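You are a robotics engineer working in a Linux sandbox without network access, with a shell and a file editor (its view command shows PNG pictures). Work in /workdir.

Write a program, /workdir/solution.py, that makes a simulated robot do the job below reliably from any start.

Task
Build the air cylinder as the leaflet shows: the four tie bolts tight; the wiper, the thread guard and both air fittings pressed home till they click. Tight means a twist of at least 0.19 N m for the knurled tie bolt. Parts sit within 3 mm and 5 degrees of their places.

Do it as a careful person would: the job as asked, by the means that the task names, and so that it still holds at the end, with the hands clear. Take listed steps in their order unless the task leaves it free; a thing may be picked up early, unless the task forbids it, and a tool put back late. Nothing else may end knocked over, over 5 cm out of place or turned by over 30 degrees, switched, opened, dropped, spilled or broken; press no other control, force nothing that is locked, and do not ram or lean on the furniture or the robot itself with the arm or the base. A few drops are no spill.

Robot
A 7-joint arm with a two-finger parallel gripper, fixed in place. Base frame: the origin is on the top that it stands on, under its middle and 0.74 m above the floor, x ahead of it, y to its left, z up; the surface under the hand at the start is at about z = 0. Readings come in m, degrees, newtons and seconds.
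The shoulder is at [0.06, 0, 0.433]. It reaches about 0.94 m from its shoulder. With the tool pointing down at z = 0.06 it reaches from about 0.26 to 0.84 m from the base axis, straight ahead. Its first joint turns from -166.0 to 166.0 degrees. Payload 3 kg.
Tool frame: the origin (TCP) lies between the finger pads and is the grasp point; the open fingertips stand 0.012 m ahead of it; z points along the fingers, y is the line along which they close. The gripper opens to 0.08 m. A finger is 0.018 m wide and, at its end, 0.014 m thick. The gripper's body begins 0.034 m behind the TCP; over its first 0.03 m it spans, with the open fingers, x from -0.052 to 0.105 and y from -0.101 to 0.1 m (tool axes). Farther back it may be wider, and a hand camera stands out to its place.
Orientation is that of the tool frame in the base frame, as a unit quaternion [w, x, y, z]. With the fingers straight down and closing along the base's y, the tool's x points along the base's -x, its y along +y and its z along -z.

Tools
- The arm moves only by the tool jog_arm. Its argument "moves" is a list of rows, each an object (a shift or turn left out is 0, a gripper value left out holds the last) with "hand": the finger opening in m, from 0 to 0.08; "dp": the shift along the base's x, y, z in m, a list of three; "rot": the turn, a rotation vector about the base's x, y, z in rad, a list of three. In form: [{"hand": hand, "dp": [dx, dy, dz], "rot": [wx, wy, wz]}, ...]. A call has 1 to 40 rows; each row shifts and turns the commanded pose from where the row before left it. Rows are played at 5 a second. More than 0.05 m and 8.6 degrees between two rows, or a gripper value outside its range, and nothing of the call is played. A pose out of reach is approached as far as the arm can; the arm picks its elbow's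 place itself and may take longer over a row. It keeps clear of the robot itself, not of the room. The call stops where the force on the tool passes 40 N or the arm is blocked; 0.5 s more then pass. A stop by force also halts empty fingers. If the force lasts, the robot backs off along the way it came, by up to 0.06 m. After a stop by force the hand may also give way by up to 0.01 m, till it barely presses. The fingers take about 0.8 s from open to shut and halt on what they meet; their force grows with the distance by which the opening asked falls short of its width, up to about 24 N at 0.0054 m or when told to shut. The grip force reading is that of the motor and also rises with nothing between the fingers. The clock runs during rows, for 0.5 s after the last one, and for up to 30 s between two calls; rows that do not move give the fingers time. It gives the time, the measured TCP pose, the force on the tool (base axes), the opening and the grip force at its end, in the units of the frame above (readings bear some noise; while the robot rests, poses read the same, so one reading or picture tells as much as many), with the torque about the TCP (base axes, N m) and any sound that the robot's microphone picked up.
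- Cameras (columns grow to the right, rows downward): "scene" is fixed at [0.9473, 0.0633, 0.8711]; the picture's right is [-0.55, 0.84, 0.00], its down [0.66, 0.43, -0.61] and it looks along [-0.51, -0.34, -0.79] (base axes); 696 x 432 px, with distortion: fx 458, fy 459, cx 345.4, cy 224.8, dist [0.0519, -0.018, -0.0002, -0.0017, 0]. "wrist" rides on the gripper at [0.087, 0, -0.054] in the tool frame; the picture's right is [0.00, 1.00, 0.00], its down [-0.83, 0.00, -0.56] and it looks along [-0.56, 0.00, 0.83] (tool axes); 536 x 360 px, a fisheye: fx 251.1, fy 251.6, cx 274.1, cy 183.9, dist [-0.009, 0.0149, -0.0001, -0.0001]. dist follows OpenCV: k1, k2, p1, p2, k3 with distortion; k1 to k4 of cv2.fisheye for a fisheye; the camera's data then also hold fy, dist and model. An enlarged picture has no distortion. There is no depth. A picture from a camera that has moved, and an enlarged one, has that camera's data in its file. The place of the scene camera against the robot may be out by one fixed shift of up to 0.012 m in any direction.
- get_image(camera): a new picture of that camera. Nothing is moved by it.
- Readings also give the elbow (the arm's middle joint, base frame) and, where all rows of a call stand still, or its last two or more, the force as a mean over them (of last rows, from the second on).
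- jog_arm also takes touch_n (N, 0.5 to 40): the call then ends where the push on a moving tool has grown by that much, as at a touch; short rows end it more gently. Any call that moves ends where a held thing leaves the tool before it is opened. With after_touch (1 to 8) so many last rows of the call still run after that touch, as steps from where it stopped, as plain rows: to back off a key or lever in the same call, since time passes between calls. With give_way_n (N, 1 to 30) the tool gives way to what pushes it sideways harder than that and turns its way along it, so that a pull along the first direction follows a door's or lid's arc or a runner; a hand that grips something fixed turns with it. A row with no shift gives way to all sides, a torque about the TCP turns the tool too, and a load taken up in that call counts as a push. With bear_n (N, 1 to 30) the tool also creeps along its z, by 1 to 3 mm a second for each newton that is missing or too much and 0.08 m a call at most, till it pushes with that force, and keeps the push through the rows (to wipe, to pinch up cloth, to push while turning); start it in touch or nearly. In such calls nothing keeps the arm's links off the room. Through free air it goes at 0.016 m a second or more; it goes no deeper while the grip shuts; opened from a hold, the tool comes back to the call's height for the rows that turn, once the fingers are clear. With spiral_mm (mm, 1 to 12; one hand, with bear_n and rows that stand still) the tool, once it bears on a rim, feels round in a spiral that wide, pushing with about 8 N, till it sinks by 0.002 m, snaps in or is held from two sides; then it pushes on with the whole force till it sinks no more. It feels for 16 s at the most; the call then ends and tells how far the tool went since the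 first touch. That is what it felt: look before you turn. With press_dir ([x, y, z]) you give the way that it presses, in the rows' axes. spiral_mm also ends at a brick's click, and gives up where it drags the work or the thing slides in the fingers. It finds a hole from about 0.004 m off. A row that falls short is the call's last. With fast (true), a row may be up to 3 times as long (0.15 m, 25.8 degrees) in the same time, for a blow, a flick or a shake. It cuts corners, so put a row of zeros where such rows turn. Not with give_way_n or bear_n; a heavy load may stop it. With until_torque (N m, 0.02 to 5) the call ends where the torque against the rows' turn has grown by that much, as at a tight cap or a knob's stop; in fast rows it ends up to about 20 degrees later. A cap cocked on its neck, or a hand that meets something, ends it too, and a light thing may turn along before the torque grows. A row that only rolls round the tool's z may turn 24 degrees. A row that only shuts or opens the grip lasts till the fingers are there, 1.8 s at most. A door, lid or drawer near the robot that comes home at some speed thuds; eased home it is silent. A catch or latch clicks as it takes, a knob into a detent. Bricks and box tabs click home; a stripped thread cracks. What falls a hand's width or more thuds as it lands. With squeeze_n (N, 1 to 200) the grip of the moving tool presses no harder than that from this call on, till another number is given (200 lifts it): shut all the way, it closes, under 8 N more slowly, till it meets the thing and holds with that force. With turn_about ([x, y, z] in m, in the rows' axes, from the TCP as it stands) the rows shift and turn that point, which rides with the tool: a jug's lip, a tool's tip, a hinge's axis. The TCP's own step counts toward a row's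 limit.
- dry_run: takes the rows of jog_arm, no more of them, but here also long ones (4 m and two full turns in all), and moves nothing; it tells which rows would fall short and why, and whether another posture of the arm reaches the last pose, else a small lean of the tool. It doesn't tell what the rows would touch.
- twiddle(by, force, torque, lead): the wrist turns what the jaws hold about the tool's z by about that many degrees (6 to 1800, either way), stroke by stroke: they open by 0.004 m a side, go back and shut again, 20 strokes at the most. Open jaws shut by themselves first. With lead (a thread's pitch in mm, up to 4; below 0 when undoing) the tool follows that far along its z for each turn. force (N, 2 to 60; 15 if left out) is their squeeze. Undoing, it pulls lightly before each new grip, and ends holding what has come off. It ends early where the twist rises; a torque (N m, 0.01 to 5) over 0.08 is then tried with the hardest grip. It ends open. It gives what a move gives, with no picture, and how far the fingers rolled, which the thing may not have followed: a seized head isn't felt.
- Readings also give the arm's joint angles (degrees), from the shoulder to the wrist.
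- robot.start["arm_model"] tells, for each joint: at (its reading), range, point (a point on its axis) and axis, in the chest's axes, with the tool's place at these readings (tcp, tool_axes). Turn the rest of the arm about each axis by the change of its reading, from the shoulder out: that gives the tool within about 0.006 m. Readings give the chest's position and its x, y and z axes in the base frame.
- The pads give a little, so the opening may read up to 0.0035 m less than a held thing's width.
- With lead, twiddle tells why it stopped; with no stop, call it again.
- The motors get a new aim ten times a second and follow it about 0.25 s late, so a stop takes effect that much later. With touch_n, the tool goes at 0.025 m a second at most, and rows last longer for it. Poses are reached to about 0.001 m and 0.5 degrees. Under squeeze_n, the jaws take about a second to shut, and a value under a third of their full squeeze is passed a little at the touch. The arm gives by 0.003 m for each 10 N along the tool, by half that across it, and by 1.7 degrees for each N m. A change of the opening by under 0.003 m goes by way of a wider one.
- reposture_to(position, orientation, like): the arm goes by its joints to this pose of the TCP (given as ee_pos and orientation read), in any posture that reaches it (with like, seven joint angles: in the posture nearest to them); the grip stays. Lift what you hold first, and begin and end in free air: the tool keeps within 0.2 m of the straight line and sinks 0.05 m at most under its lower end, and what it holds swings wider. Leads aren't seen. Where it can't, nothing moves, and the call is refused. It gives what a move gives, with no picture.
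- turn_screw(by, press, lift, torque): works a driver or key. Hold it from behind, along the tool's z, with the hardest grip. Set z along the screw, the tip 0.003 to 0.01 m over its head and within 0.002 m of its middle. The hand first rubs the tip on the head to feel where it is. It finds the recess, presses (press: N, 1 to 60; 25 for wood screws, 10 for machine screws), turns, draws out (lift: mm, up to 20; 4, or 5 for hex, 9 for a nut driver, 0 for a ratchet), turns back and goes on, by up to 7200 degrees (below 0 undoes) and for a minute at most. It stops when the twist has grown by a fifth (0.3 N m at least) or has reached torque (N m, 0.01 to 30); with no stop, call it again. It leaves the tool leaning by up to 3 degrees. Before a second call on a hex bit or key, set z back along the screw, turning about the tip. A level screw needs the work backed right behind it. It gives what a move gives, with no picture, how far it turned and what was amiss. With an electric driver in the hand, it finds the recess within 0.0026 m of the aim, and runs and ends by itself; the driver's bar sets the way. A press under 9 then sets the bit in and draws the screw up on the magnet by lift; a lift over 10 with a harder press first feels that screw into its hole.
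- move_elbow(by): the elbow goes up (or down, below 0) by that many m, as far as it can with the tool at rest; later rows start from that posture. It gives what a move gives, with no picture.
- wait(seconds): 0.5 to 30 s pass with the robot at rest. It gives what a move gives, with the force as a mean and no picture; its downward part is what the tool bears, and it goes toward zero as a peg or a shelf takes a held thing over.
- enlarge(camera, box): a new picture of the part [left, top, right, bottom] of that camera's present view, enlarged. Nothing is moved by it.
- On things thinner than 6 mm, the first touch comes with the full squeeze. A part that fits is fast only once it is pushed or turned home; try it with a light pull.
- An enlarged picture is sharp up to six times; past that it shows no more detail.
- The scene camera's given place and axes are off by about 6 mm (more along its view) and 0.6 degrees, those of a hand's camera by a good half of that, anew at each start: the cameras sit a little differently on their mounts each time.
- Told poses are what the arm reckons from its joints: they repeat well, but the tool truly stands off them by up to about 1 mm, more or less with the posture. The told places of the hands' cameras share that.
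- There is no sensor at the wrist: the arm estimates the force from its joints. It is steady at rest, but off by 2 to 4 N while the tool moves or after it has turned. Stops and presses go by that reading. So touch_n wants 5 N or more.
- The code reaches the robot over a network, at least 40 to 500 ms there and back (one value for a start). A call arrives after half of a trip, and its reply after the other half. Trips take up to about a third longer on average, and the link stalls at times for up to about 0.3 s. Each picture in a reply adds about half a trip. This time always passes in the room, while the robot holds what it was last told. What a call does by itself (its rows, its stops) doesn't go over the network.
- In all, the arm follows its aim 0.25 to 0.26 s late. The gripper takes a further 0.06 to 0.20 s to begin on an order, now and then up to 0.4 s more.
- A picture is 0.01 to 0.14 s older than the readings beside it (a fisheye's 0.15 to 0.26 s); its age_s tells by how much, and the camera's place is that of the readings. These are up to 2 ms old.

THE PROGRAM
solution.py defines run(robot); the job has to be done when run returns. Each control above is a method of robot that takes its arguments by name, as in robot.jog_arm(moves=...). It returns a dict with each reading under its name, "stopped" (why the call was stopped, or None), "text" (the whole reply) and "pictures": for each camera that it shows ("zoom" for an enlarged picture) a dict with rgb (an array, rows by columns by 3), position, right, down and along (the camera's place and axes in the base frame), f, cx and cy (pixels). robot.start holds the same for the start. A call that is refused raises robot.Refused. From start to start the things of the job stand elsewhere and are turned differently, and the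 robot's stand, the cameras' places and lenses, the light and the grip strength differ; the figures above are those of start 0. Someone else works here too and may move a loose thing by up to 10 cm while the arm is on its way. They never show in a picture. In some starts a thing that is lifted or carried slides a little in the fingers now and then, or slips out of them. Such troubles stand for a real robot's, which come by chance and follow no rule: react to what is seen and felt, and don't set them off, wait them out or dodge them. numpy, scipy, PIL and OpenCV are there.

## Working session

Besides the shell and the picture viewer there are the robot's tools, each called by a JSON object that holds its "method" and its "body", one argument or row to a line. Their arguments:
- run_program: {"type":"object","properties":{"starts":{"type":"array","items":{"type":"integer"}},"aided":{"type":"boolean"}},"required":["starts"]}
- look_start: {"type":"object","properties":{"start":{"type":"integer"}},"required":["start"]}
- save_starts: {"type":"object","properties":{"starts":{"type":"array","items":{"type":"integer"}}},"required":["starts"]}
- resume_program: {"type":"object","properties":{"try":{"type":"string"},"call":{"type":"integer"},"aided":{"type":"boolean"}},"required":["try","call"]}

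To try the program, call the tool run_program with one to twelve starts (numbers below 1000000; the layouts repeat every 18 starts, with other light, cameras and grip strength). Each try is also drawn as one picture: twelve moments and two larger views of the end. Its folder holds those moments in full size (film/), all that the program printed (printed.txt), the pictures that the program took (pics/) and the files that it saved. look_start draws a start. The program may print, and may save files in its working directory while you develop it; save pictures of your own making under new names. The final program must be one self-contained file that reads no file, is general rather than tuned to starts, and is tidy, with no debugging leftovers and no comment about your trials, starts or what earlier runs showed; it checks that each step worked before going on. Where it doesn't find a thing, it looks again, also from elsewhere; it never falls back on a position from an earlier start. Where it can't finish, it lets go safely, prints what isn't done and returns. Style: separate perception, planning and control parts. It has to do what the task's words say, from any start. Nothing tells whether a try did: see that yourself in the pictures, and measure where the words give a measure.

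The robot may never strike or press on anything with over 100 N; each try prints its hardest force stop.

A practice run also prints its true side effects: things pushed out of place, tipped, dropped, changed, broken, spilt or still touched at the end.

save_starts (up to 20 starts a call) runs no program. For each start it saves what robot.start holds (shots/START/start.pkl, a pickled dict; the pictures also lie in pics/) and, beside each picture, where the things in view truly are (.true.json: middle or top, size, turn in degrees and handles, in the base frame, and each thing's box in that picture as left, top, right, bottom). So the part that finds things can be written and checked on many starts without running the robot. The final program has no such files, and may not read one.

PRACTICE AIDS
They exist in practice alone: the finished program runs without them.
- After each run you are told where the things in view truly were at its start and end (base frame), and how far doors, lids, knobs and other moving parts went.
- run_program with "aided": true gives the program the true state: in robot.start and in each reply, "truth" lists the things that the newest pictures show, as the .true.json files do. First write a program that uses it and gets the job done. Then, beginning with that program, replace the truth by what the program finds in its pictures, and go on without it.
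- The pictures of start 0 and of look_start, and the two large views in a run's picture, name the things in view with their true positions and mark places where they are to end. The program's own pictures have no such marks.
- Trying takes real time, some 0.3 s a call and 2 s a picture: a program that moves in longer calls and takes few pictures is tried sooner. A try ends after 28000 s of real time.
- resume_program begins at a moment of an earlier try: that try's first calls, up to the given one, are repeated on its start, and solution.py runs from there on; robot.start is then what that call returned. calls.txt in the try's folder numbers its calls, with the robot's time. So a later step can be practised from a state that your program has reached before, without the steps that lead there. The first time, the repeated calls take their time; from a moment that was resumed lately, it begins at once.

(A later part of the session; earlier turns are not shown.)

```bash
cd /workdir && cat src/l_handler.py src/i_grasp.py
```

```text
def favouring(items, test):
    """First the items that pass the test, then the others."""
    others = []
    for item in items:
        if test(item):
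            yield item
        else:
            others.append(item)
    yield from others


def has_moved(before, after):
    return after is not None and (before is None or norm(after[:3, 3] - before[:3, 3]) > 0.012)


class Handler:
    """Travelling, looking, gripping and letting go."""

    CLEAR_HEIGHT = 0.205
    SCANT = 0.04, 0.006  # the least height and air of a route

    def __init__(self, robot):
        self.arm, self.camera, self.bench = Arm(robot), Camera(robot), Bench()
        self.held, self.hold, self.grip_used = None, None, None
        self.target, self.spoilt = self.arm.pose, []

    def space(self, *without, **options):
        load = (self.held.kind.shape, self.hold) if self.held else None
        return Space(self.arm.kinematics, self.bench.bodies(self.held, *without), self.arm.opening, load, **options)

    def is_unspoilt(self, stance):
        """Whether the stance differs from all those with which something has gone wrong."""
        return all(norm((stance.pose - pose)[:3, 3]) > 0.04 or angle_between(stance.pose, pose) > 22 for pose in self.spoilt)

    def set_out(self, space, stances, floor=None):
        """Goes to the top of the way down to the first stance that has a route; returns that way."""
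        drawn_up = space.kinematics.upright(self.arm.joints)
        if not space.route(self.arm.stance, [Stance(space.kinematics.forward(drawn_up)[0], drawn_up)], *self.SCANT):
            self.withdraw()
            self.arm.line(raised(self.arm.aim, 0.06), touch_n=10)
        goals, again = itertools.tee(itertools.islice(favouring(stances, self.is_unspoilt), 12))
        route = (space.route(self.arm.stance, goals, floor or self.bench.floor(self.held), Space.FREE_AIR)
                 or space.route(self.arm.stance, again, *self.SCANT))
        if route is None:
            return None
        up, vias, down = route
        self.rise(space, up)
        self.target = down[-1].pose
        for joints in vias:
            self.arm.swing_to(joints)
        self.arm.swing(down[0])
        return down

    def follow(self, way):
        for stance in (way or ())[1:]:
            self.arm.move(stance.pose)
        return bool(way)

    def rise(self, space, way):
        """Follows a way up. Where the arm gets in its own way, the hand is first taken to where it has more room."""
        try:
            return self.follow(way)
        except Hindered:
            here, point = self.arm.stance, self.arm.pose[:3, 3]
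            step = np.copysign(0.06, Space.EASY_REACH - space.kinematics.distance(point))
            aside = shifted(here.pose, step * turn("z", space.kinematics.bearing(point))[:, 0])
            if space.gap(here) > 0.01 and space.line_is_clear(here, Stance(aside, here.joints)):
                self.arm.line(aside, touch_n=10)
            raise

    def go_to(self, space, stances, floor=None):
        return self.follow(self.set_out(space, stances, floor))

    def withdraw(self):
        """Lifts the hand above all parts."""
        space = self.space()
        if not self.rise(space, space.way_up(self.arm.stance, self.CLEAR_HEIGHT)):
            self.arm.line(self.arm.aim @ frame(None, (0, 0, -0.04)), touch_n=10)

    def ready_hand(self, step):
        if abs(self.arm.opening - opening_for(step)) > 2 * MM:
            self.withdraw()
            self.arm.open_hand(opening_for(step))

    def look(self, point, radius):
        self.arm.rest()
        view = self.camera.take(self.arm.pose, self.arm.opening, point, radius)
        if self.held:
            self.held.pose = view.tool @ self.hold
        return view

    def visit(self, point, distance, floor=None, **options):
        space, floor = self.space(), floor or self.bench.floor()
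        return self.go_to(space, space.viewpoints(self.camera.mount, point, distance, floor, self.arm.joints, **options), floor)

    def find_base(self):
        """Looks down from where the hand is, and then round about."""
        above = at_height(self.arm.pose, 0.42)
        self.arm.line(above)
        bearing = self.arm.kinematics.bearing(above[:3, 3])
        for yaw, pitch in ((0, -15), (0, 10), (90, 10), (180, 10), (-90, 10)):
            stance = self.space().stance(tool_pose(above[:3, 3], bearing + yaw, pitch))
            if stance:
                self.arm.swing(stance)
                if self.bench.find_base(self.look(apply(stance.pose, (-0.07, 0, 0.4)), 0.32)):
                    return
        raise Setback("the base was not found")

    def calibrate(self):
        """Learns the camera's mount and the base's pose from views of the base from all sides."""
        base, sightings = self.bench.base, []
        bearing = self.arm.kinematics.bearing(base.middle)
        for yaw, distance in ((-90, 0.24), (0, 0.24), (90, 0.24), (180, 0.24), (135, 0.34), (-45, 0.34),
                              (45, 0.28), (150, 0.28), (-70, 0.28)):
            if self.visit(base.middle, distance, yaws=[bearing + yaw]):
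                view = self.look(base.middle, 0.085)
                guesses = [slide(view, BASE.shape, raised(base.pose, z * MM), 0.018) for z in (-6, -2, 2, 6)]
                fit = fit_base(view, max(guesses, key=lambda guess: guess.support).pose)
                if fit.support > 0.5:
                    sightings.append((view, fit.pose))
            if len(sightings) == 6:
                break
        if len(sightings) < 3:
            raise Setback("the base was not seen clearly enough to calibrate the camera")
        pose, spread = self.camera.calibrate(sightings)
        dbg('calibrated', len(sightings), spread / MM, pose[:3, 3] / MM, heading(pose))
        self.bench.set_base(pose)
        if spread > MM:
            raise Setback("the views of the base disagree")

    def find_leaflet(self):
        for yaw in (180, 160, 200):
            middle = self.bench.leaflet.middle
            if self.visit(middle, 0.42, 0.28, yaws=[heading(self.bench.base.pose) + yaw]):
                if self.bench.find_leaflet(self.look(middle, 0.35)):
                    return

    def overviews(self):
        """Yields wide views that cover the bench between them."""
        kinematics = self.arm.kinematics
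        for x, y in ((-0.09, 0), (-0.09, 0.32), (0.16, 0.32), (0.16, 0), (0.16, -0.32), (-0.09, -0.32)):
            point = apply(self.bench.base.pose, (x, y, 0))
            point += max(0.27 - kinematics.distance(point), 0) * turn("z", kinematics.bearing(point))[:, 0]
            if self.visit(point, 0.5, 0.25):
                yield self.look(point, 0.26)

    def views_round(self, point, distance, radius, blockers=()):
        """Yields views of a point from two sides."""
        yaws = np.arange(0, 360, 30)
        for _ in range(2):
            if any(self.visit(point, distance + more, yaws=yaws, blockers=blockers) for more in (0, 0.07, 0.14, 0.21)):
                yaws = tool_yaw(self.arm.aim) + np.arange(90, 271, 30)
                yield self.look(point, radius)

    def seek(self, thing):
        """Looks for a thing round where it last was, and then all over the bench."""
        nearby = self.views_round(thing.middle * (1, 1, 0.5), 0.36, 0.17) if thing.pose is not None else ()
        best = Fit(None)
        for view in itertools.chain(nearby, self.overviews()):
            self.bench.notice(view)
            if thing.support:
                return
            for fit in self.bench.search_astray(view, thing)[:1] if thing.astray else ():
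                dbg('candidate', fit.support, fit.evidence, tilt(fit.pose))
                best = max(best, self.pinpoint(thing, fit, view), key=lambda fit: fit.support)
            if best.support > CLEAR_FIT:
                break
        if best.support < FAIR_FIT:
            thing.astray = True
            raise Setback("it was not found")
        thing.adopt(best)

    def pinpoint(self, thing, guess, *wide):
        """Makes out from close by whether a thing that is astray lies where it is guessed to, and how."""
        shape, others = thing.kind.shape, self.bench.bodies(thing)
        views = [*self.views_round(apply(guess.pose, shape.middle), 0.24, shape.reach + 0.03, others), *wide][:2]
        fits = [triangulate(pair, shape, fit.pose, others) for pair in itertools.permutations(views) if pair
                for fit in (guess, *self.bench.search_astray(pair[0], thing)[:2])]
        dbg('pinpoint', guess.pose[:3, 3] / MM, [(round(tilt(fit.pose)), round(float(fit.support), 2), round(fit.evidence)) for fit in fits])
        return max(fits, key=lambda fit: fit.evidence, default=Fit(None))

    def approach(self, step, thing, way):
        """Looks whether anything has been moved, and then follows the way down to close before
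        the thing. Returns the pose at which to grip."""
        before = [part.pose for part in self.bench.parts]
        self.bench.notice(self.look(thing.middle, 0.2))
        if not thing.support or any(has_moved(pose, part.pose) for pose, part in zip(before, self.bench.parts)):
            raise Setback("something has been moved")
        self.follow(way)
        fit = self.bench.fit(self.look(thing.middle, thing.kind.shape.reach + 0.008), thing, thing.pose, 0.005)
        dbg('close look', fit.support, (fit.pose - thing.pose)[:3, 3] / MM, tilt(fit.pose), 'pitch', tool_pitch(self.arm.aim))
        if fit.support < WEAK_FIT:
            thing.support = 0.0
            self.spoilt.append(self.target)
            raise Setback("it is not where it was seen")
        aim = self.arm.aim
        planned, grasp = (grasp_pose(step, pose, tool_yaw(aim), tool_pitch(aim)) for pose in (thing.pose, fit.pose))
        thing.pose = fit.pose
        self.arm.move(shifted(grasp, 0.8 * (aim - planned)[:3, 3]))
        return grasp

    def grip(self, step, thing, grasp):
        """Grips the thing and lifts it free."""
        arm = self.arm
        thing.support = 0.0
        arm.move(grasp, touch_n=8)
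        arm.shut_hand()
        if not -4.5 < arm.opening / MM - step.width < 1.5:
            arm.open_hand(opening_for(step))
            raise Setback("the fingers did not close on it")
        hold = inverse(arm.pose) @ thing.pose
        hold[1, 3] -= apply(hold, np.r_[step.centre, np.mean(step.grip)] * MM)[1]
        self.held, self.hold, self.grip_used = thing, thing.kind.handier(hold), step
        arm.move(raised(arm.aim, lift_for(thing.kind)), 0.06)
        if thing.astray:
            self.withdraw()
            self.measure_hold(swivel=96)

    def measure_hold(self, swivel=18):
        """Looks how the part sits between the fingers."""
        shape = self.held.kind.shape
        view = self.look(apply(self.arm.pose @ self.hold, shape.middle), shape.reach * (1 + swivel / 180))
        fit = (fit_held_bolt if self.held.kind is BOLT else fit_held)(view, shape, self.hold, self.bench.bodies(self.held), swivel)
        dbg('hold', fit.support, *([(inverse(view.tool) @ fit.pose - self.hold)[:3, 3] / MM, pitch_of(inverse(view.tool) @ fit.pose)] if fit.pose is not None else ['NO THREAD']))
        if fit.support > WEAK_FIT:
            self.hold, self.held.pose = inverse(view.tool) @ fit.pose, fit.pose

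    def let_go(self):
        self.arm.open_hand(min(self.arm.opening + 0.007, 0.08))
        self.lose()

    def lose(self):
        """Notes that the part has left the hand, and has yet to be seen again."""
        self.held.pose, self.held.support, self.held.astray = self.arm.pose @ self.hold, 0.0, True
        self.held = None

    def set_down(self):
        """Puts the held part down on a free patch of the table."""
        space = self.space()
        spot = free_spot(space, self.bench.base.pose, self.arm.pose[:3, 3])
        stances = set_downs(space, STEPS[self.bench.parts.index(self.held)], self.hold, spot, self.arm.joints)
        if not self.go_to(space, filter(None, (space.beside(low, 0.015 * UP) for low in stances))):
            raise Setback("there is no way to put it down")
        self.arm.lower(raised(self.arm.aim, -0.018), [0.003])
        dbg('set down', spot / MM, 'pitch', tool_pitch(self.arm.pose), tilt(self.arm.pose @ self.hold))
        thing, known = self.held, not self.held.astray
        self.let_go()
        if known and tilt(thing.pose) < 5 and not thing.kind.level:
            thing.pose = frame(turn("z", heading(thing.pose)), thing.pose[:3, 3] * (1, 1, 0))
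            thing.support, thing.astray = FAIR_FIT, False


PAD = np.array([(x, 0, z) for x in np.linspace(-9, 9, 19) for z in np.linspace(-5.5, 12, 18)]) * MM
PITCHES = (0, 10, -10, 18, -20, 25, 29, -30, 32, -38, -43, -48, -56)


def grasp_pose(step, pose, yaw, pitch):
    """The tool's pose, for about that yaw and pitch, with the pads' contact centred on the part's axis."""
    shape, (tips, top) = step.kind.shape, np.array(step.grip) * MM
    ground = apply(pose, shape.cloud)[:, 2].min() + 1.2 * MM
    pose = nudged(pose, (0, 0, 0, 0, 0, np.radians(step.skew)), shape.middle)
    if tilt(pose) > 135:
        pose, tips, top = shape.flipped(pose), shape.height - top + 1.5 * MM, shape.height - tips + 1.5 * MM
    axes, axis = tool_pose((0, 0, 0), yaw, pitch)[:3, :3], pose[:3, 2]
    axes = aligning(axes[:, 1], unit(axes[:, 1] - axis * (axis @ axes[:, 1]))) @ axes
    pad = PAD @ axes.T @ pose[:3, :3]
    contact = pad[pad[:, 2] <= pad[:, 2].min() + top - tips].mean(0) + step.overhang * MM * axes[:, 2] @ pose[:3, :3]
    tool = frame(axes, apply(pose, (*(np.array(step.centre) * MM - contact[:2]), tips - pad[:, 2].min())))
    return raised(tool, max(ground - apply(tool, PAD)[:, 2].min(), 0.0))


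def is_lying(pose):
    return 30 < tilt(pose) < 150


def grips_for(step, pose):
    """The ways to grip a part at pose: the proper one, and then makeshifts that are good enough
    to turn it over or to move it to where there is more room."""
    shape, makeshift = step.kind.shape, partial(replace, step, pitches=(90, -90), overhang=0.0)
    height = shape.height / MM
    if step.kind is HEAD:
        by_lug = [makeshift(width=32, grip=(9, 25), centre=PORT)] if abs(pose[2, 1]) < 0.2 else []
        by_spigot = makeshift(width=49.6, grip=(1.5, 7), pitches=(180,))
        return [step, *by_lug] if tilt(pose) < 150 else [*by_lug, by_spigot]
    if not is_lying(pose):
        return [step]
    if height > 60:
        radii = np.arange(0, 40, 0.1)
        width = 2 * radii[shape.contains(np.c_[radii, 0 * radii, height / 2 + 0 * radii])].max()
        return [step, *(makeshift(width=width, grip=(tips, tips + 18)) for tips in (90, 62, 34) if tips < step.grip[0] - 20)]
    return [step, *(makeshift(skew=skew, width=height, grip=(height / 2 - 10, height / 2 + 10)) for skew in (90, 70, 110)),
            *(makeshift(skew=skew) for skew in (22, -22))]


def pitch_of(hold):
    """The pitch at which the hand holds the part upright."""
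    return float(np.degrees(np.arctan2(-hold[0, 2], -hold[2, 2])))


def opening_for(step):
    return min(step.width * MM + 0.014, 0.08)


def lift_for(kind):
    """How far a part has to go straight up to come free of where it is laid out."""
    return 0.008 + (BLOCK.shape.height - kind.level if kind.sunk else 0.0)


def best_stances(space, poses, joints):
    """The stances for those (pose, cost) options that are in reach and clear, the best first."""
    stances = []
    for pose, cost in poses:
        gap = space.hand_gap(pose)
        stance = space.stance(pose) if gap > 0.3 * MM else None
        if stance:
            stance.strain += cost + max(16 - gap / MM, 0) ** 2
            stances.append(stance)
    return sorted(stances, key=lambda stance: stance.strain + effort(joints, stance.joints) / 2)


def grasps(space, step, pose, joints, pitches=PITCHES):
    """Stances that grip a part at pose; those with which it is best put in come first."""
    if is_lying(pose):
        along = np.degrees(np.arctan2(pose[1, 2], pose[0, 2])) + step.skew
        yaws = [(along, 0), (along + 180, 0)]
    elif step.kind.symmetry:
        yaws = [(heading(pose) + yaw, abs(wrap(2 * yaw + 180))) for yaw in range(0, 360, 180 if any(step.centre) else 15)]
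    else:
        yaws = [(yaw, 0) for yaw in range(0, 360, 10)]
    options = []
    for pitch, (yaw, cost) in itertools.product({*step.pitches, *pitches}, yaws):
        tool = grasp_pose(step, pose, yaw, pitch)
        misfits = np.abs(wrap(pitch_of(step.kind.handier(inverse(tool) @ pose)) - np.array(step.pitches)))
        reaches_over = tool[:3, 2] @ pose[:3, :2] @ step.centre > 5
        if not reaches_over:
            options.append((tool, cost + min(7 * misfits + 30 * np.maximum(misfits - 125, 0) + 25 * np.arange(len(misfits)))))
    return best_stances(space, options, joints)


def placings(space, kind, seat, hold, joints):
    """Stances that put a part, held at hold in the tool's frame, at seat; last of all those that only just fit."""
    facing = tool_yaw(seat @ inverse(hold)) - heading(seat)
    for spacing in (15, 3):
        spins = [0] if kind.symmetry else np.arange(0, 360, spacing) - facing
        yield from best_stances(space, [(seat @ frame(turn("z", spin)) @ inverse(hold), 0) for spin in spins], joints)


def free_spot(space, base, near):
    """A point on the table, well within reach, that has room all round."""
    def merit(point):
        room = np.linalg.norm((space.points - point)[:, :2], axis=1).min()
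        return min(room, 0.15) - 0.5 * max(abs(space.kinematics.distance(point) - 0.48) - 0.08, 0) - 0.03 * norm(point - near)

    grid = itertools.product(np.arange(-0.12, 0.25, 0.03), np.arange(-0.45, 0.46, 0.03), [0.0])
    return max(apply(base, list(grid)), key=merit)


def set_downs(space, step, hold, spot, joints):
    """Stances that put a held part down at spot: upright if it stands well and the hand can hold it
    nearly so; or else on its side, pointing so that it is then easily gripped; or else upside down."""
    shape = step.kind.shape

    def misfit_of(pose, wanted):
        if not shape.sides:
            return abs(tilt(pose) - wanted)
        return min(tilt(pose @ inverse(rest)) for rest in shape.rests if round(tilt(rest)) == wanted)

    def best_for(yaw, wanted, leeway):
        options = []
        for tool in (tool_pose(spot, yaw, pitch) for pitch in range(-92, 81, 4)):
            if (misfit := misfit_of(tool @ hold, wanted)) < leeway:
                points = apply(tool @ hold, shape.cloud)
                options.append((shifted(tool, spot - (*points.mean(0)[:2], points[:, 2].min())), 25 * misfit))
        return best_stances(space, options, joints)[:1]

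    for wanted, leeway in [(90, 45)] if step.kind.sunk else [(0, 18), (90, 8), (90, 24), (180, 18)]:
        stances = [stance for yaw in range(0, 360, 30) for stance in best_for(yaw, wanted, leeway)]
        for stance in stances if wanted == 90 else ():
            stance.strain += min((grasp.strain for grasp in grasps(space, step, stance.pose @ hold, joints)), default=5 * CONTORTED)
        yield from sorted(stances, key=lambda stance: stance.strain + effort(joints, stance.joints) / 2)


def standoff(space, without, thing, grasp):
    """The stance just before a grasp, from which the hand goes straight to it; None if there is no room.
    without is the space as it would be without the thing."""
    points = apply(thing.pose, thing.kind.shape.cloud) - grasp.pose[:3, 3]
    for back in (-grasp.pose[:3, 2], UP, unit(-grasp.pose[:3, 2] * (1, 1, 0.45))):
        between = np.abs(points @ np.cross(back, grasp.pose[:3, 1])) < 0.015
        stance = space.beside(grasp, back * (0.034 + (points[between] @ back).max(initial=0)))
        if stance and space.gap(stance) > 0 and without.line_is_clear(grasp, stance):
            return stance
    return None
```

```bash
cd /workdir && cat src/c_parts.py src/k_arm.py; ls runs | tail -14; cat dev/sum2.py dev/tr.py dev/lg.sh
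```

```text
BOLT_HOLES = ((34, 34), (-34, -34), (34, -34), (-34, 34))
PORT = (62, 0)
END_CAP = [(44, 16), (44, 39), (39, 44), (-39, 44), (-44, 39), (-44, -39), (-39, -44), (39, -44), (44, -39),
           (44, -16), (80, -16), (80, 16)]


@dataclass(eq=False)
class Kind:
    """A kind of thing. Its own frame has its origin at the foot of its upright axis."""
    name: str
    shape: Shape
    colour: str = None
    face: tuple = (0, 0)  # radius and height (mm) of a circle on the face by which it is known
    level: float = 0.0  # the height (m) of its foot where it is laid out
    symmetry: int = 0  # the turn that leaves its looks the same; 0 for any
    sunk: bool = False  # whether it is laid out in a hole of the block
    reversible: bool = False

    def handier(self, hold):
        """A reversible part's top is whichever end is nearer to the hand."""
        return self.shape.flipped(hold) if self.reversible and hold[2, 2] > 0 else hold


BASE = Kind("base", Shape(
    Prism(END_CAP, 10, 36),
    bores=[*(drilling(hole, 3.25, 0.95, 36, 15) for hole in BOLT_HOLES), drilling(PORT, 5.15, 0.95, 36, 15),
           drilling((0, 0), 28.8, 1, 36, 27)]), "blue", (36, 36), symmetry=360)
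STOP = Kind("yellow end stop", Shape(tube(15, 0, 14, 1.1)), "yellow", (10, 14), reversible=True)
SEAL = Kind("barrel seal", Shape(tube(28.2, 22, 4.4, 0.75)), "black", (25, 4.4), level=0.010, reversible=True)
ROD = Kind("piston rod", Shape(Lathe(
    [(0, 0), (23.2, 0), (24.7, 1.5), (24.7, 3.4), (24.7, 6.6), (24.7, 13.4), (24.7, 16.6), (24.7, 18.5), (23.2, 20),
     (8, 20), (8, 134.1), (6.8, 135.3), (5.8, 135.3), (5.8, 148.5), (4.8, 149.5), (0, 149.5)])), "grey", (17, 20))
SENSOR_RING = Kind("sensor ring", Shape(tube(21, 8.3, 9, 1)), "green", (15, 9), reversible=True)
SPACER = Kind("stroke spacer", Shape(tube(13, 8.3, 18, 1)), "white", (10.7, 18), reversible=True)
BUMPER = Kind("bumper ring", Shape(tube(16, 8.3, 10, 1)), "orange", (12, 10), reversible=True)
BARREL = Kind("cylinder barrel", Shape(tube(28.5, 25.1, 90, 0.85)), "grey", (26.8, 90), reversible=True)
HEAD = Kind("cylinder head", Shape(
    Prism(END_CAP, 7, 25), Lathe([(0, 0), (23.8, 0), (24.8, 1), (24.8, 7.5), (18, 7.5), (18, 25), (18, 40), (17, 41), (0, 41)]),
    bores=[*(drilling(hole, 3.45, 1.2, 25, 6) for hole in BOLT_HOLES), drilling(PORT, 5.15, 0.95, 25, 10),
           drilling((0, 0), 11.15, 1, 41, -1)],
    sides=[("y", 0), ("y", -90), ("y", 180), ("x", 90), ("x", -90)]), "blue", (32, 25), symmetry=360)
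BOLT_THREAD = (2.95, 20)
BOLT = Kind("tie bolt", Shape(Lathe(
    [(0, 0), (1.8, 0), (2.9, 2), BOLT_THREAD, (2.95, 115), (6.3, 115), (6.3, 129.3), (12.4, 129.3), (12.4, 145.3), (0, 145.3)])),
    "black", (8, 145.3), level=0.005, sunk=True)
BUSH = Kind("bronze rod bush", Shape(Lathe(
    [(8.25, 0), (10, 0), (11, 1), (11, 20), (15, 20), (15, 27.4), (14.4, 28), (8.85, 28), (8.25, 27.4)])),
    "bronze", (11.7, 28))
WIPER = Kind("rod wiper", Shape(Lathe(
    [(19, 0), (21.7, 0), (22.25, 0.55), (22.25, 17.15), (21.4, 18), (9.15, 18), (8.5, 17.35), (8.5, 15), (18.3, 15), (18.3, 0.7)])),
    "black", (15, 18))
GUARD = Kind("red thread guard", Shape(Lathe(
    [(0, 16), (6.2, 16), (6.2, 0.95), (7.15, 0), (9.5, 0), (9.5, 18.4), (7.9, 20), (0, 20)])), "red", (5, 20))
FITTING = Shape(Lathe(
    [(0, 0), (4.15, 0), (5, 0.85), (5, 11), (7.7, 11), (8.5, 11.8), (8.5, 22.2), (7.7, 23), (8.5, 23.8), (8.5, 31.15),
     (7.65, 32), (3.75, 32), (2.9, 31.15), (2.9, 23.85), (0, 23.85)]))
YELLOW_FITTING = Kind("yellow air fitting", FITTING, "yellow", (5.7, 32), level=0.029, sunk=True)
GREEN_FITTING = Kind("green air fitting", FITTING, "green", (5.7, 32), level=0.029, sunk=True)

FIXTURE = Kind("fixture", Shape(box(-64, 89, -94, 94, 0, 10), box(-12, 12, 44, 75, 10, 24), box(-12, 12, -75, -44, 10, 24)))
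BLOCK = Kind("bolt block", Shape(box(-115, 115, -50, 50, 0, 40)), "wood", (20, 40), symmetry=180)
SEAL_REST = Kind("seal rest", Shape(box(-40, 40, -20, 20, 0, 3), box(-40, 40, 12, 20, 3, 10), box(-40, 40, -20, -12, 3, 10)),
                 "white", (10, 10), symmetry=180)
LEAFLET = Kind("leaflet", Shape(box(-303, 0, -215, 215, -2, 0)))
LEAFLET_LEAN = 60
WALL = Kind("wall", Shape(box(-1, 0, -450, 450, 0, 700)))
STAND = Kind("robot's stand", Shape(
    box(-205, 147, -127, 217, 66, 101), Lathe([(0, 100), (30, 100), (30, 800), (0, 800)], (-160, 180)),
    Lathe([(0, 100), (106, 100), (106, 130), (106, 155), (106, 180), (106, 205), (88, 290), (88, 350), (75, 420), (0, 420)],
          (60, 0)), grain=12))
FINGER = Shape(box(-9.7, 9.7, 0, 15.5, -7, 12.7), box(-11.5, 11.5, 0, 22, -17, -6), box(-12, 12, 0, 27, -34, -16))
PAD_MIDDLE = (0, 0, 0.006)


@dataclass
class Step:
    """One part of the leaflet: where it goes and how it is handled. Lengths are in mm."""
    kind: Kind
    mate: Kind  # what it is aimed by
    seat: tuple  # where its foot comes to rest, in the mate's frame
    width: float  # its width where it is gripped
    grip: tuple  # the heights on it of the fingertips and of the top of the gripped stretch
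    gates: tuple  # the heights over its seat at which it meets a rim
    pitches: tuple = (0,)  # leans of the hand with which it can be put in, the best first
    release: float = 0.0  # the height over its seat below which the hand cannot follow it
    slack: float = 1.8  # how far short of that it may stop
    headroom: float = 22.0  # how far over the first rim it is aimed
    overhang: float = 0.0  # how far ahead of the pads' middle it is held
    skew: float = 0.0  # how far from square to its axis it is gripped, when it lies on its side
    centre: tuple = (0, 0)  # how far from its axis it is gripped
    yaw: float = 0.0
    clicks: bool = False


STEPS = (
    Step(STOP, BASE, (0, 0, 22.3), 30, (10, 14), (5,), release=4.5, slack=2.5),
    Step(SEAL, BASE, (0, 0, 27.3), 56.4, (1.7, 4.4), (9,), release=7.5, slack=2.5),
    Step(ROD, BASE, (0, 0, 36), 16, (112, 134), (0,)),
    Step(SENSOR_RING, ROD, (0, 0, 20.3), 42, (2, 9), (115.3,), release=87, slack=15),
    Step(SPACER, ROD, (0, 0, 29.5), 26, (7, 18), (106.3,), release=73, slack=15),
    Step(BUMPER, ROD, (0, 0, 47.5), 32, (2, 10), (88.3,), release=60, slack=15),
    Step(BARREL, BASE, (0, 0, 31.6), 57, (66, 90), (33.4, 24.4, 4.4), pitches=(-52, -48, -60), slack=2.2),
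    Step(HEAD, BASE, (0, 0, 114.8), 36, (31, 41), (57, 7), yaw=90),
    *(Step(BOLT, HEAD, (*hole, -84.3), 24.8, (132.5, 145), (109.3, 5.7)) for hole in BOLT_HOLES),
    Step(BUSH, HEAD, (0, 0, 21), 30, (21.5, 28), (36, 20)),
    Step(WIPER, HEAD, (0, 0, 35), 44, (4, 18), (6.5,), clicks=True),
    Step(GUARD, HEAD, (0, 0, 57.1), 19, (6, 20), (13.6,), clicks=True),
    Step(YELLOW_FITTING, HEAD, (*PORT, 14), 17, (17, 32), (11,), clicks=True),
    Step(GREEN_FITTING, BASE, (*PORT, 25), 17, (19, 32), (11,), pitches=(-57, -63, -69, -45), headroom=10, overhang=4.5, clicks=True),
)
BOLT_TRAVEL = 6.08  # mm of thread from where a bolt comes to rest in its hole to where it is tight
BOLT_PITCH = 1.0
BOLT_SINK = 0.95


# ======================================================================================
# Control
# ======================================================================================

class Setback(Exception):
    """A step did not go as planned."""


class Hindered(Setback):
    """The arm could not go where it was sent."""


class Slipped(Setback):
    """The held part has left the hand."""


class Arm:
    """The arm's moves and its last readings. Its joints stick a little, so moves are reckoned
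    from the commanded pose (aim) and not from the measured one."""

    STILL = {"rot": [0.0, 0.0, 0.0]}
    SHUT = 0.0025

    def __init__(self, robot):
        self.robot, self.kinematics = robot, Kinematics(robot.start)
        self.gripping = False
        self.clicks = 0  # how many catches were heard to take, less those that were heard to give way
        self.note(robot.start)

    def note(self, reply, aim=None, at_rest=False):
        """Takes in a reply. Returns why the call was stopped, or None."""
        self.reply, self.at_rest = reply, at_rest
        self.pose, self.joints, self.opening = tool_of(reply), np.array(reply["joint angles"]), reply["opening"]
        self.aim = self.pose if aim is None or reply["stopped"] else aim
        for sounds in re.findall(r"^heard.*", reply["text"], re.MULTILINE):
            self.clicks += sounds.count("click") + sounds.count("snap") - sounds.count("pop")
        if self.gripping and self.opening < self.SHUT:
            self.gripping = False
            raise Slipped("it slipped out of the fingers")
        return reply["stopped"]

    @property
    def stance(self):
        return Stance(self.aim, self.joints)

    def rest(self):
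        if not self.at_rest:
            self.note(self.robot.wait(seconds=0.5), self.aim, True)

    def path(self, poses, hand=None, **options):
        """Goes through the poses, five a second. Returns why it was stopped, or None."""
        poses = [self.aim, *poses]
        rows = [{"dp": (b - a)[:3, 3].tolist(), "rot": to_rotvec(b[:3, :3] @ a[:3, :3].T).tolist()} for a, b in zip(poses, poses[1:])]
        if hand is not None:
            rows[0]["hand"] = float(hand)
        stopped = self.note(self.robot.jog_arm(moves=[*rows, self.STILL], **options), poses[-1], True)
        if stopped and "on the row's line" in stopped:
            way = unit(poses[-1][:3, 3] - poses[0][:3, 3])
            self.aim = shifted(poses[-1], way * (way @ (self.pose - poses[-1])[:3, 3]))
        return stopped

    def line(self, goal, speed=0.2, **options):
        """Moves straight to goal. Returns why it was stopped, or None."""
        change = np.r_[(goal - self.aim)[:3, 3], to_rotvec(goal[:3, :3] @ self.aim[:3, :3].T)]
        count = int(np.clip(np.ceil(max(norm(change[:3]) / (0.2 * speed), norm(change[3:]) / 0.1)), 1, 39))
        return self.path([nudged(self.aim, change * row / count) for row in range(1, count + 1)], **options)

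    def move(self, goal, speed=0.2, **options):
        """Moves straight to goal through free air."""
        self.expect(goal, self.line(goal, min(speed, 0.12) if self.gripping else speed, **options))

    def swing(self, stance):
        """Goes by the joints; a swing that is refused as too wide is made in halves."""
        orientation = np.roll(Rotation.from_matrix(stance.pose[:3, :3]).as_quat(), 1)
        try:
            reply = self.robot.reposture_to(
                position=stance.pose[:3, 3].tolist(), orientation=orientation.tolist(), like=stance.joints.tolist())
        except self.robot.Refused as refusal:
            if np.abs(stance.joints - self.joints).max() < 20:
                raise Hindered(f"the arm found no way ({refusal})") from None
            self.swing_to((self.joints + stance.joints) / 2)
            self.swing(stance)
        else:
            self.expect(stance.pose, self.note(reply, stance.pose))

    def swing_to(self, joints):
        self.swing(Stance(self.kinematics.forward(joints)[0], joints))

    def expect(self, pose, stopped):
        if stopped and "left the tool" in stopped:
            raise Slipped("it has left the fingers")
        if stopped or norm(pose[:3, 3] - self.pose[:3, 3]) > 0.012:
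            self.aim = self.pose
            raise Hindered(f"the arm fell short ({stopped or 'out of reach'})")

    def lower(self, goal, rims):
        """Sinks to goal till it touches, slowly where it passes rims (heights over goal)."""
        height, heights = self.aim[2, 3] - goal[2, 3], []
        while height > 0 or not heights:
            free = min((height - rim - 0.003 for rim in rims if height > rim - 0.0025), default=1.0)
            height = max(height - np.clip(free, 0.0015, 0.045), 0.0)
            heights.append(height)
        return self.path([raised(goal, height) for height in heights], touch_n=7)

    def press(self, depth, force):
        """Pushes straight down, slowly, by depth or till the push has grown by force."""
        return self.line(raised(self.aim, -depth), 0.005, touch_n=force)

    def open_hand(self, opening):
        self.gripping = False
        self.note(self.robot.jog_arm(moves=[{"hand": float(opening)}, self.STILL]), self.aim, True)

    def shut_hand(self):
        self.open_hand(0.0)
        self.gripping = self.opening >= self.SHUT

    def unwind(self):
        """Rolls the hand away from its stops, since near them the elbow strays aside."""
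        wound = self.joints[6] - self.kinematics.limits[6].mean()
        if abs(wound) > 100:
            self.move(self.aim @ frame(turn("z", -0.8 * wound)))

    def screw(self, angle, torque):
        """Turns the bolt between the fingers by angle at most, with the hardest grip, so that the pads do not
        slip before the twist is felt. Returns how far they turned, and the twist (N m) at which they
        stopped: 0 if the bolt still runs freely, None if something else stopped them."""
        opening = self.opening
        stopped = self.note(self.robot.twiddle(by=float(angle), force=60, torque=torque, lead=BOLT_PITCH))
        rolled = self.reply.get("fingers rolled", 0.0)
        if self.opening < opening - 4 * MM:
            self.open_hand(opening)
        if not stopped:
            return rolled, 0.0
        if slip := re.search(r"at about ([\d.]+) N m", stopped):
            return rolled, float(slip[1])
        return rolled, torque if "twist" in stopped else None


023_start168
023_start169
024_start158
024_start159
024_start160
024_start161
024_start162
024_start163
024_start164
024_start165
024_start166
024_start167
024_start168
024_start169
import sys,re,pickle
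# compact summary of steps with setbacks: sum2.py run [steps]
run=sys.argv[1]; want=set(map(int,sys.argv[2:])); txt=open(f'/workdir/runs/{run}/log.txt').read().replace('===== bush proper','')
for part in txt.split('=====')[1:]:
    L=part.split('\n'); i=int(L[0].split()[-1])
    if (want and i not in want) or (not want and 'SETBACK' not in part): continue
    out=[]; n=0; n0=None
    for l in L[1:]:
        if l[:1].isdigit(): n=int(l.split()[0]); n0=n0 or n; continue
        l=l.strip(); x=re.sub(r'[\[\]]',' ',l).split()
        if not l: continue
        if x[0]=='candidate': o=f'c{float(x[1]):.2f}'.replace('0.','.')
        elif x[0]=='pinpoint':
            f=eval(l[l.index(']')+1:]); b=max(f,key=lambda t:t[2]) if f else None; o=f'P{n}'+(f'({b[0]},{b[1]},{b[2]})' if b else '-')
        elif x[0]=='close': o=f'look{n}:{float(x[2]):.2f}/p{float(x[-1]):.0f}'
        elif x[0]=='hold': o=f'hold{n}:{float(x[1]):.2f}/'+(f'{float(x[-1]):.0f}' if 'NO' not in l else 'NT')
        elif x[0]=='mate': continue
        elif x[0]=='down': o=f'd{float(x[-1]):.0f}'
        elif x[0]=='seated': o=f'seat{n}:{float(x[1]):.2f}/{float(x[5]):.1f}'
        elif x[0]=='SETBACK': o='<'+l[8:].replace('it was ','').replace('it is ','').replace('the ','')[:24]+'>'
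        elif x[0]=='pressed': o='click' if x[-1]!='0' else 'press'
        elif x[0]=='set': o=f'setdown{n}/{float(x[-1]):.0f}'
        else: o=l[:30]
        if not out or out[-1]!=o: out.append(o)
    s=' '.join(out).replace('<it slipped out of finger>','slip'); print(f'{i} [{n-(n0 or n)}]',s[:600 if want else 330])
import pickle,sys
# tr.py run name from to   (only changes)
D=pickle.load(open(f'/workdir/runs/{sys.argv[1]}/dbg.pkl','rb')); last=set(); out=[]
for n,T in D['truth'].items():
    if int(sys.argv[3])<=n<=int(sys.argv[4]):
        now={(*[round(c*1000) for c in t['centre']],f"t{t['tilt']}")+((f"y{t.get('yaw')}",) if 'head' in t['name'] else ()) for t in T if sys.argv[2] in t['name']}
        out+=[f"{n}:"+','.join(map(str,v)) for v in now-last]
        if now: last=now
print(sys.argv[1],' '.join(out))
#!/bin/sh
# usage: lg.sh run from to
sed -n "/===== $2/,/===== $3/p" /workdir/runs/$1/log.txt | grep -v -e ' enlarge ' -e ' wait ' | sed -e 's/; the commanded pose[^|]*//g; s/stopped in row [0-9]*: the force on the tool changed by as much as was asked/TOUCH/g; s/ (the readings are from after the stop)//g; s/jog_arm/jog/; s/reposture_to /swing/; s/, /,/g; s/\(\.[0-9][0-9]\)[0-9]\+/\1/g; s/ STOPPED<[^>]*>/ !/; s/ t=[0-9.]*//; s/ g=[-0-9.]*//' | cut -c1-${4:-260}
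```

```bash
cd /workdir && for s in 159 160 161 166 168; do echo "--- $s"; python3 dev/sum2.py 024_start$s; done; dev/lg.sh 024_start159 "yellow end" "stroke spacer" 200 | head -90
```

```text
--- 159
0 [35] look51:0.71/p-0 setdown59/0 <it, or a part in its way> look67:0.74/p25 hold75:0.67/25 d5 seat80:0.78/0.2
3 [386] look130:0.64/p-0 hold138:0.78/-0 d117 d86 seat145:0.40/-4.4 seat149:0.09/-3.8 seat153:0.12/-3.7 P160(160,0.49,29) <it does not sit in its p> look167:0.35/p-38 <not where seen> seat168:0.13/-6.5 seat172:0.37/-3.4 seat175:0.13/-3.4 P182(18,0.39,13) <not found> seat207:0.00/0.0 seat210:0.09/-3.6 seat214:0.13/-3.3 P221(20,0.39,14) <
--- 160
1 [566] look70:0.82/p-0 slip seat78:0.29/-2.2 seat81:0.32/-1.8 seat84:0.33/-1.2 P90(5,0.33,-11) <not found> seat115:0.35/6.3 seat118:0.24/8.6 seat121:0.27/8.9 P127(9,0.34,-8) c.45 P142(20,0.27,-11) c.74 P152(25,0.34,-3) c.73 P162(9,0.32,-17) <not found> seat173:0.35/5.7 seat176:0.24/8.9 seat179:0.29/10.0 P185(9,0.33,-15) c.48 P200(148,0
--- 161
3 [32] look110:0.71/p-0 <fingers did not close on> look123:0.71/p-0 hold131:0.79/0 d87 seat136:0.74/0.4
4 [334] look143:0.82/p-0 hold151:0.73/-0 d88 CAUGHT hold157:0.19/-1 d89 CAUGHT hold163:0.24/-6 d95 CAUGHT hold169:0.24/-6 d95 CAUGHT hold175:0.23/-6 d95 CAUGHT hold181:0.24/-6 d95 CAUGHT <it did not go in> hold190:0.21/-18 d95 CAUGHT hold196:0.22/-19 d95 CAUGHT hold202:0.21/-12 d95 CAUGHT hold208:0.22/-11 d95 CAUGHT hold214:0.21/-12 d95
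--- 166
5 [40] look150:0.02/p18 <not where seen> <out of hand's reach>
--- 168
2 [51] look92:0.66/p-0 hold100:0.64/0 d-4 seat105:0.54/-4.9 seat109:0.53/-5.4 seat112:0.35/-3.1 P118(1,0.69,318) <it does not sit in its p> look123:0.78/p-10 hold129:0.60/-10 hold132:0.75/-10 d1 seat137:0.79/0.6
6 [24] <something has been moved> look208:0.60/p-56 hold217:0.62/-56 d1 seat222:0.52/0.1
8 [22] <something has been moved> look256:0.55/p-0 hold264:0.65/1 d-0 seat269:0.51/0.1
15 [48] look490:0.71/p-0 hold498:0.65/-1 d10 d1 press click home [-0.25 -0.25  0.54] CAUGHT <it has not clicked> seat509:0.78/1.7 look516:0.78/p-0 hold523:0.76/-0 hold526:0.69/-0 d1 click home [-0.18 -0.42  0.82]
    ===== yellow end stop 0
45 jog n=2 dp=[0.0,0.0,0.0] hand=44.0 -> p=[419.4,622.7,412.9] F=[-0.1,1.8,-1.1] w=43.9
46 jog n=2 dp=[0.0,0.0,0.0] hand=30.0 -> p=[419.4,622.7,412.9] F=[0.2,1.2,-0.4] w=29.9
47 swing -> p=[377.3,628.0,187.0] F=[1.7,0.6,-1.6] w=29.9 q=[62,45,2,89,-2,46,-26]
50 jog n=2 dp=[0.0,0.0,-3.8] -> p=[377.5,627.8,183.7] F=[1.9,0.7,-1.2] w=29.9
    close look 0.71 [-1.55 -1.22  0.42] 0.0 pitch -0.0
52 jog n=2 dp=[-1.6,-1.2,-11.5] -> p=[375.2,626.5,172.4] F=[1.9,0.8,-2.5] w=29.9
53 jog touch_n=8 n=3 dp=[0.0,0.0,-47.6] -> p=[375.3,626.6,124.3] F=[0.9,1.6,0.7] w=29.9
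54 jog n=2 dp=[0.0,0.0,0.0] hand=0.0 -> p=[375.4,626.5,124.2] F=[1.5,1.8,0.7] w=15.8
55 jog n=2 dp=[0.0,0.0,8.0] -> p=[375.1,626.9,131.8] F=[3.1,0.3,-2.5] w=15.8
56 jog n=8 dp=[0.0,0.0,166.7] -> p=[375.3,627.3,298.7] F=[0.5,-0.5,-4.2] w=15.8
57 swing -> p=[89.1,559.5,298.9] F=[1.4,0.2,-3.6] w=15.8 q=[84,12,3,124,-1,44,-32]
58 jog n=8 dp=[0.0,0.0,-160.3] -> p=[90.0,559.3,138.7] F=[1.6,1.3,-2.9] w=15.8
59 jog touch_n=7 n=6 dp=[0.0,0.0,-18.0] -> p=[90.0,559.8,124.3] F=[-1.8,0.6,-2.0] w=15.8 STOPPED<TOUCH| TOUCH
    set down [ 89.53 559.68   0.  ] pitch -0.25 0.18
60 jog n=2 dp=[0.0,0.0,0.0] hand=22.8 -> p=[90.0,559.8,124.2] F=[-1.1,0.6,0.6] w=22.7
    SETBACK it,or a part in its way,first had to be moved
61 jog n=4 dp=[0.0,0.0,92.7] -> p=[89.7,559.6,216.8] F=[0.3,1.0,-0.7] w=22.7
62 jog n=2 dp=[0.0,0.0,0.0] hand=44.0 -> p=[89.7,559.6,216.6] F=[0.2,0.8,-0.5] w=43.6
63 swing -> p=[442.8,720.8,189.4] F=[-4.1,-1.1,1.6] w=43.6 q=[62,57,0,73,-20,28,38]
66 jog n=5 dp=[0.0,0.0,-134.5] -> p=[442.2,720.9,55.4] F=[-2.6,-1.5,1.3] w=43.6
    close look 0.73 [ 0.76 -1.08 -0.05] 0.0 pitch 25.00
68 jog n=2 dp=[3.0,0.8,-6.2] -> p=[445.5,722.1,49.1] F=[-1.3,-1.7,1.8] w=43.6
69 jog touch_n=8 n=2 dp=[8.8,7.4,-24.7] -> p=[454.3,729.2,24.6] F=[-2.2,-2.0,-1.7] w=43.6
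70 jog n=2 dp=[0.0,0.0,0.0] hand=0.0 -> p=[454.3,729.4,24.8] F=[-2.1,-1.6,-1.2] w=28.1
71 jog n=2 dp=[0.0,0.0,8.0] -> p=[454.2,729.3,32.9] F=[-2.2,-1.6,-1.7] w=28.1
72 jog n=8 dp=[0.0,0.0,167.6] -> p=[453.7,729.7,199.5] F=[-1.2,0.0,0.4] w=28.1
73 swing -> p=[330.5,380.4,199.8] F=[1.8,0.6,-3.1] w=28.1 q=[52,20,6,128,-18,55,-198]
74 jog n=7 dp=[0.0,0.0,-126.0] -> p=[330.2,380.1,74.5] F=[0.0,1.3,-2.8] w=28.1
    hold 0.67 [-0.35 -0.16 -0.54] 24.75
    mate 0.68 0.87 [-0.09 -0.16  0.35] 0.30
77 jog n=2 dp=[-0.1,-0.1,-4.3] -> p=[330.1,380.0,69.6] F=[0.6,2.2,-1.0] w=28.1
78 jog touch_n=7 n=5 dp=[0.0,0.0,-18.5] -> p=[330.2,380.3,51.9] F=[-0.8,0.0,0.7] w=28.1
    down [0.13 0.26 5.04]
    down [0.13 0.26 5.04]
79 jog n=2 dp=[0.0,0.0,0.0] hand=35.1 -> p=[330.2,380.3,51.9] F=[-1.0,-0.3,0.8] w=35.3
    seated 0.78 0.64 [0.33 0.24 0.16] 22.45 0.0
    ===== barrel seal 1
81 jog n=6 dp=[0.0,0.0,168.7] -> p=[330.0,379.6,219.9] F=[0.1,-0.1,-3.1] w=35.3
82 jog n=2 dp=[0.0,0.0,0.0] hand=70.4 -> p=[330.0,379.6,219.8] F=[0.1,0.1,-3.1] w=70.2
83 swing -> p=[221.8,538.8,187.5] F=[0.7,0.0,-2.0] w=70.2 q=[70,25,3,124,-3,30,-125]
86 jog n=5 dp=[0.0,0.0,-129.6] -> p=[222.2,538.2,57.3] F=[-0.2,-0.9,-2.2] w=70.2
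    close look 0.78 [0.63 1.16 0.74] 0.0 pitch -0.0
88 jog n=2 dp=[0.6,1.2,-6.1] -> p=[222.8,539.8,51.3] F=[-0.2,-0.7,-0.8] w=70.2
89 jog touch_n=8 n=2 dp=[0.0,0.0,-27.2] -> p=[222.8,539.9,24.3] F=[1.2,-0.1,-0.4] w=70.2
90 jog n=2 dp=[0.0,0.0,0.0] hand=0.0 -> p=[222.8,539.8,24.2] F=[1.2,0.2,-0.4] w=55.1
91 jog n=2 dp=[0.0,0.0,8.0] -> p=[223.6,539.7,32.6] F=[0.8,0.3,-0.3] w=55.1
92 jog n=8 dp=[0.0,0.0,156.4] -> p=[223.3,539.4,188.4] F=[0.6,0.8,0.4] w=55.1
93 swing -> p=[329.5,380.3,188.3] F=[-1.4,-1.3,-1.1] w=55.1 q=[55,14,0,144,0,23,-80]
94 jog n=6 dp=[0.0,0.0,-117.0] -> p=[330.2,380.3,71.4] F=[0.0,0.0,-1.0] w=55.1
    hold 0.79 [ 0.   -0.   -0.12] -0.08
    mate 0.75 0.75 [ 0.28 -0.48 -0.09] 0.05
97 jog n=2 dp=[0.3,-0.4,-4.2] -> p=[330.4,380.8,67.3] F=[0.0,-0.8,-1.2] w=55.1
98 jog touch_n=7 n=6 dp=[0.0,0.0,-19.5] -> p=[330.2,380.6,49.0] F=[-1.4,0.1,3.8] w=55.1
    down [-0.25  0.27  8.46]
    down [-0.25  0.27  8.46]
99 jog n=2 dp=[0.0,0.0,0.0] hand=62.1 -> p=[330.2,380.7,49.2] F=[-0.5,-1.2,5.6] w=61.9
    seated 0.70 0.65 [ 0.64 -0.33  0.61] 27.91 0.0
    ===== piston rod 2
101 jog n=6 dp=[0.0,0.0,169.3] -> p=[330.6,379.9,217.7] F=[-0.8,1.3,1.2] w=62.3
102 jog n=2 dp=[0.0,0.0,0.0] hand=30.0 -> p=[330.6,380.0,217.6] F=[-0.5,1.5,1.3] w=30.2
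103 swing -> p=[90.4,559.5,187.1] F=[0.0,2.7,-0.4] w=30.2 q=[84,25,3,125,-2,30,-81]
106 jog n=2 dp=[0.0,0.0,-3.8] -> p=[89.4,560.0,182.9] F=[1.3,2.4,-0.1] w=30.2
    close look 0.64 [0.45 0.   0.15] 0.0 pitch -0.0
108 jog n=2 dp=[0.5,0.0,-11.7] -> p=[90.6,559.6,172.1] F=[-0.3,2.3,1.2] w=30.2
109 jog touch_n=8 n=3 dp=[0.0,0.0,-47.6] -> p=[89.9,560.0,123.9] F=[1.8,-1.7,1.8] w=30.2
110 jog n=2 dp=[0.0,0.0,0.0] hand=0.0 -> p=[89.9,559.9,123.9] F=[1.6,-1.9,1.9] w=15.8
111 jog n=2 dp=[0.0,0.0,8.0] -> p=[89.6,559.4,132.5] F=[1.5,-0.2,-4.8] w=15.8
112 jog n=8 dp=[0.0,0.0,167.0] -> p=[89.9,559.4,299.4] F=[1.2,-2.9,-4.4] w=15.8
113 swing -> p=[330.8,380.2,299.4] F=[-0.1,-0.6,-4.0] w=15.8 q=[62,-2,-8,143,0,39,-80]
114 jog n=6 dp=[0.0,0.0,-117.3] -> p=[330.5,380.4,182.0] F=[1.3,-0.7,-2.6] w=15.8
    hold 0.68 [-7.36 -0.07  8.24] -4.58
    mate 0.75 0.74 [ 0.2  -0.01  0.01] -0.02
117 jog n=2 dp=[-2.0,2.3,4.4] -> p=[328.3,383.0,186.2] F=[0.5,-2.6,-4.5] w=15.8 q=[60,15,-5,143,-8,24,-72]
118 jog touch_n=7 n=7 dp=[0.0,0.0,-22.0] -> p=[328.3,382.5,163.7] F=[0.9,2.3,-2.6] w=15.8
    down [ 0.06 -0.39 -4.47]
    down [ 0.06 -0.39 -4.47]
119 jog n=2 dp=[0.0,0.0,0.0] hand=22.8 -> p=[328.3,382.5,163.8] F=[0.3,2.8,0.5] w=22.7
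    seated 0.47 0.47 [-0.07 -0.44 -2.64] 33.35 0.0
121 jog n=3 dp=[0.0,0.0,53.9] -> p=[327.9,383.0,217.8] F=[-1.8,2.1,2.5] w=22.7
122 swing -> p=[317.8,401.9,241.5] F=[1.1,1.9,1.7] w=22.7 q=[60,7,-2,142,0,31,-63]
    seated 0.46 1.0 [ 0.64 -0.03 -0.34] 35.65 0.0
    ===== sensor ring 3
125 jog n=2 dp=[0.0,0.0,0.0] hand=56.0 -> p=[318.0,401.6,241.3] F=[0.7,2.1,1.8] w=55.8
126 swing -> p=[146.6,722.2,187.4] F=[0.7,0.5,-1.6] w=55.8 q=[81,49,3,81,-3,50,-65]
129 jog n=5 dp=[0.0,0.0,-139.3] -> p=[147.2,721.8,48.6] F=[0.6,0.7,0.0] w=55.8
    close look 0.63 [1.1  0.58 0.72] 0.0 pitch -0.0
131 jog n=2 dp=[1.1,0.6,-6.1] -> p=[148.7,722.8,42.1] F=[-0.4,1.2,-0.1] w=55.8
132 jog touch_n=8 n=2 dp=[0.0,0.0,-27.2] -> p=[148.4,722.5,14.6] F=[-1.0,0.2,0.3] w=55.8
133 jog n=2 dp=[0.0,0.0,0.0] hand=0.0 -> p=[148.4,722.5,14.7] F=[-0.7,0.1,0.2] w=41.0
```

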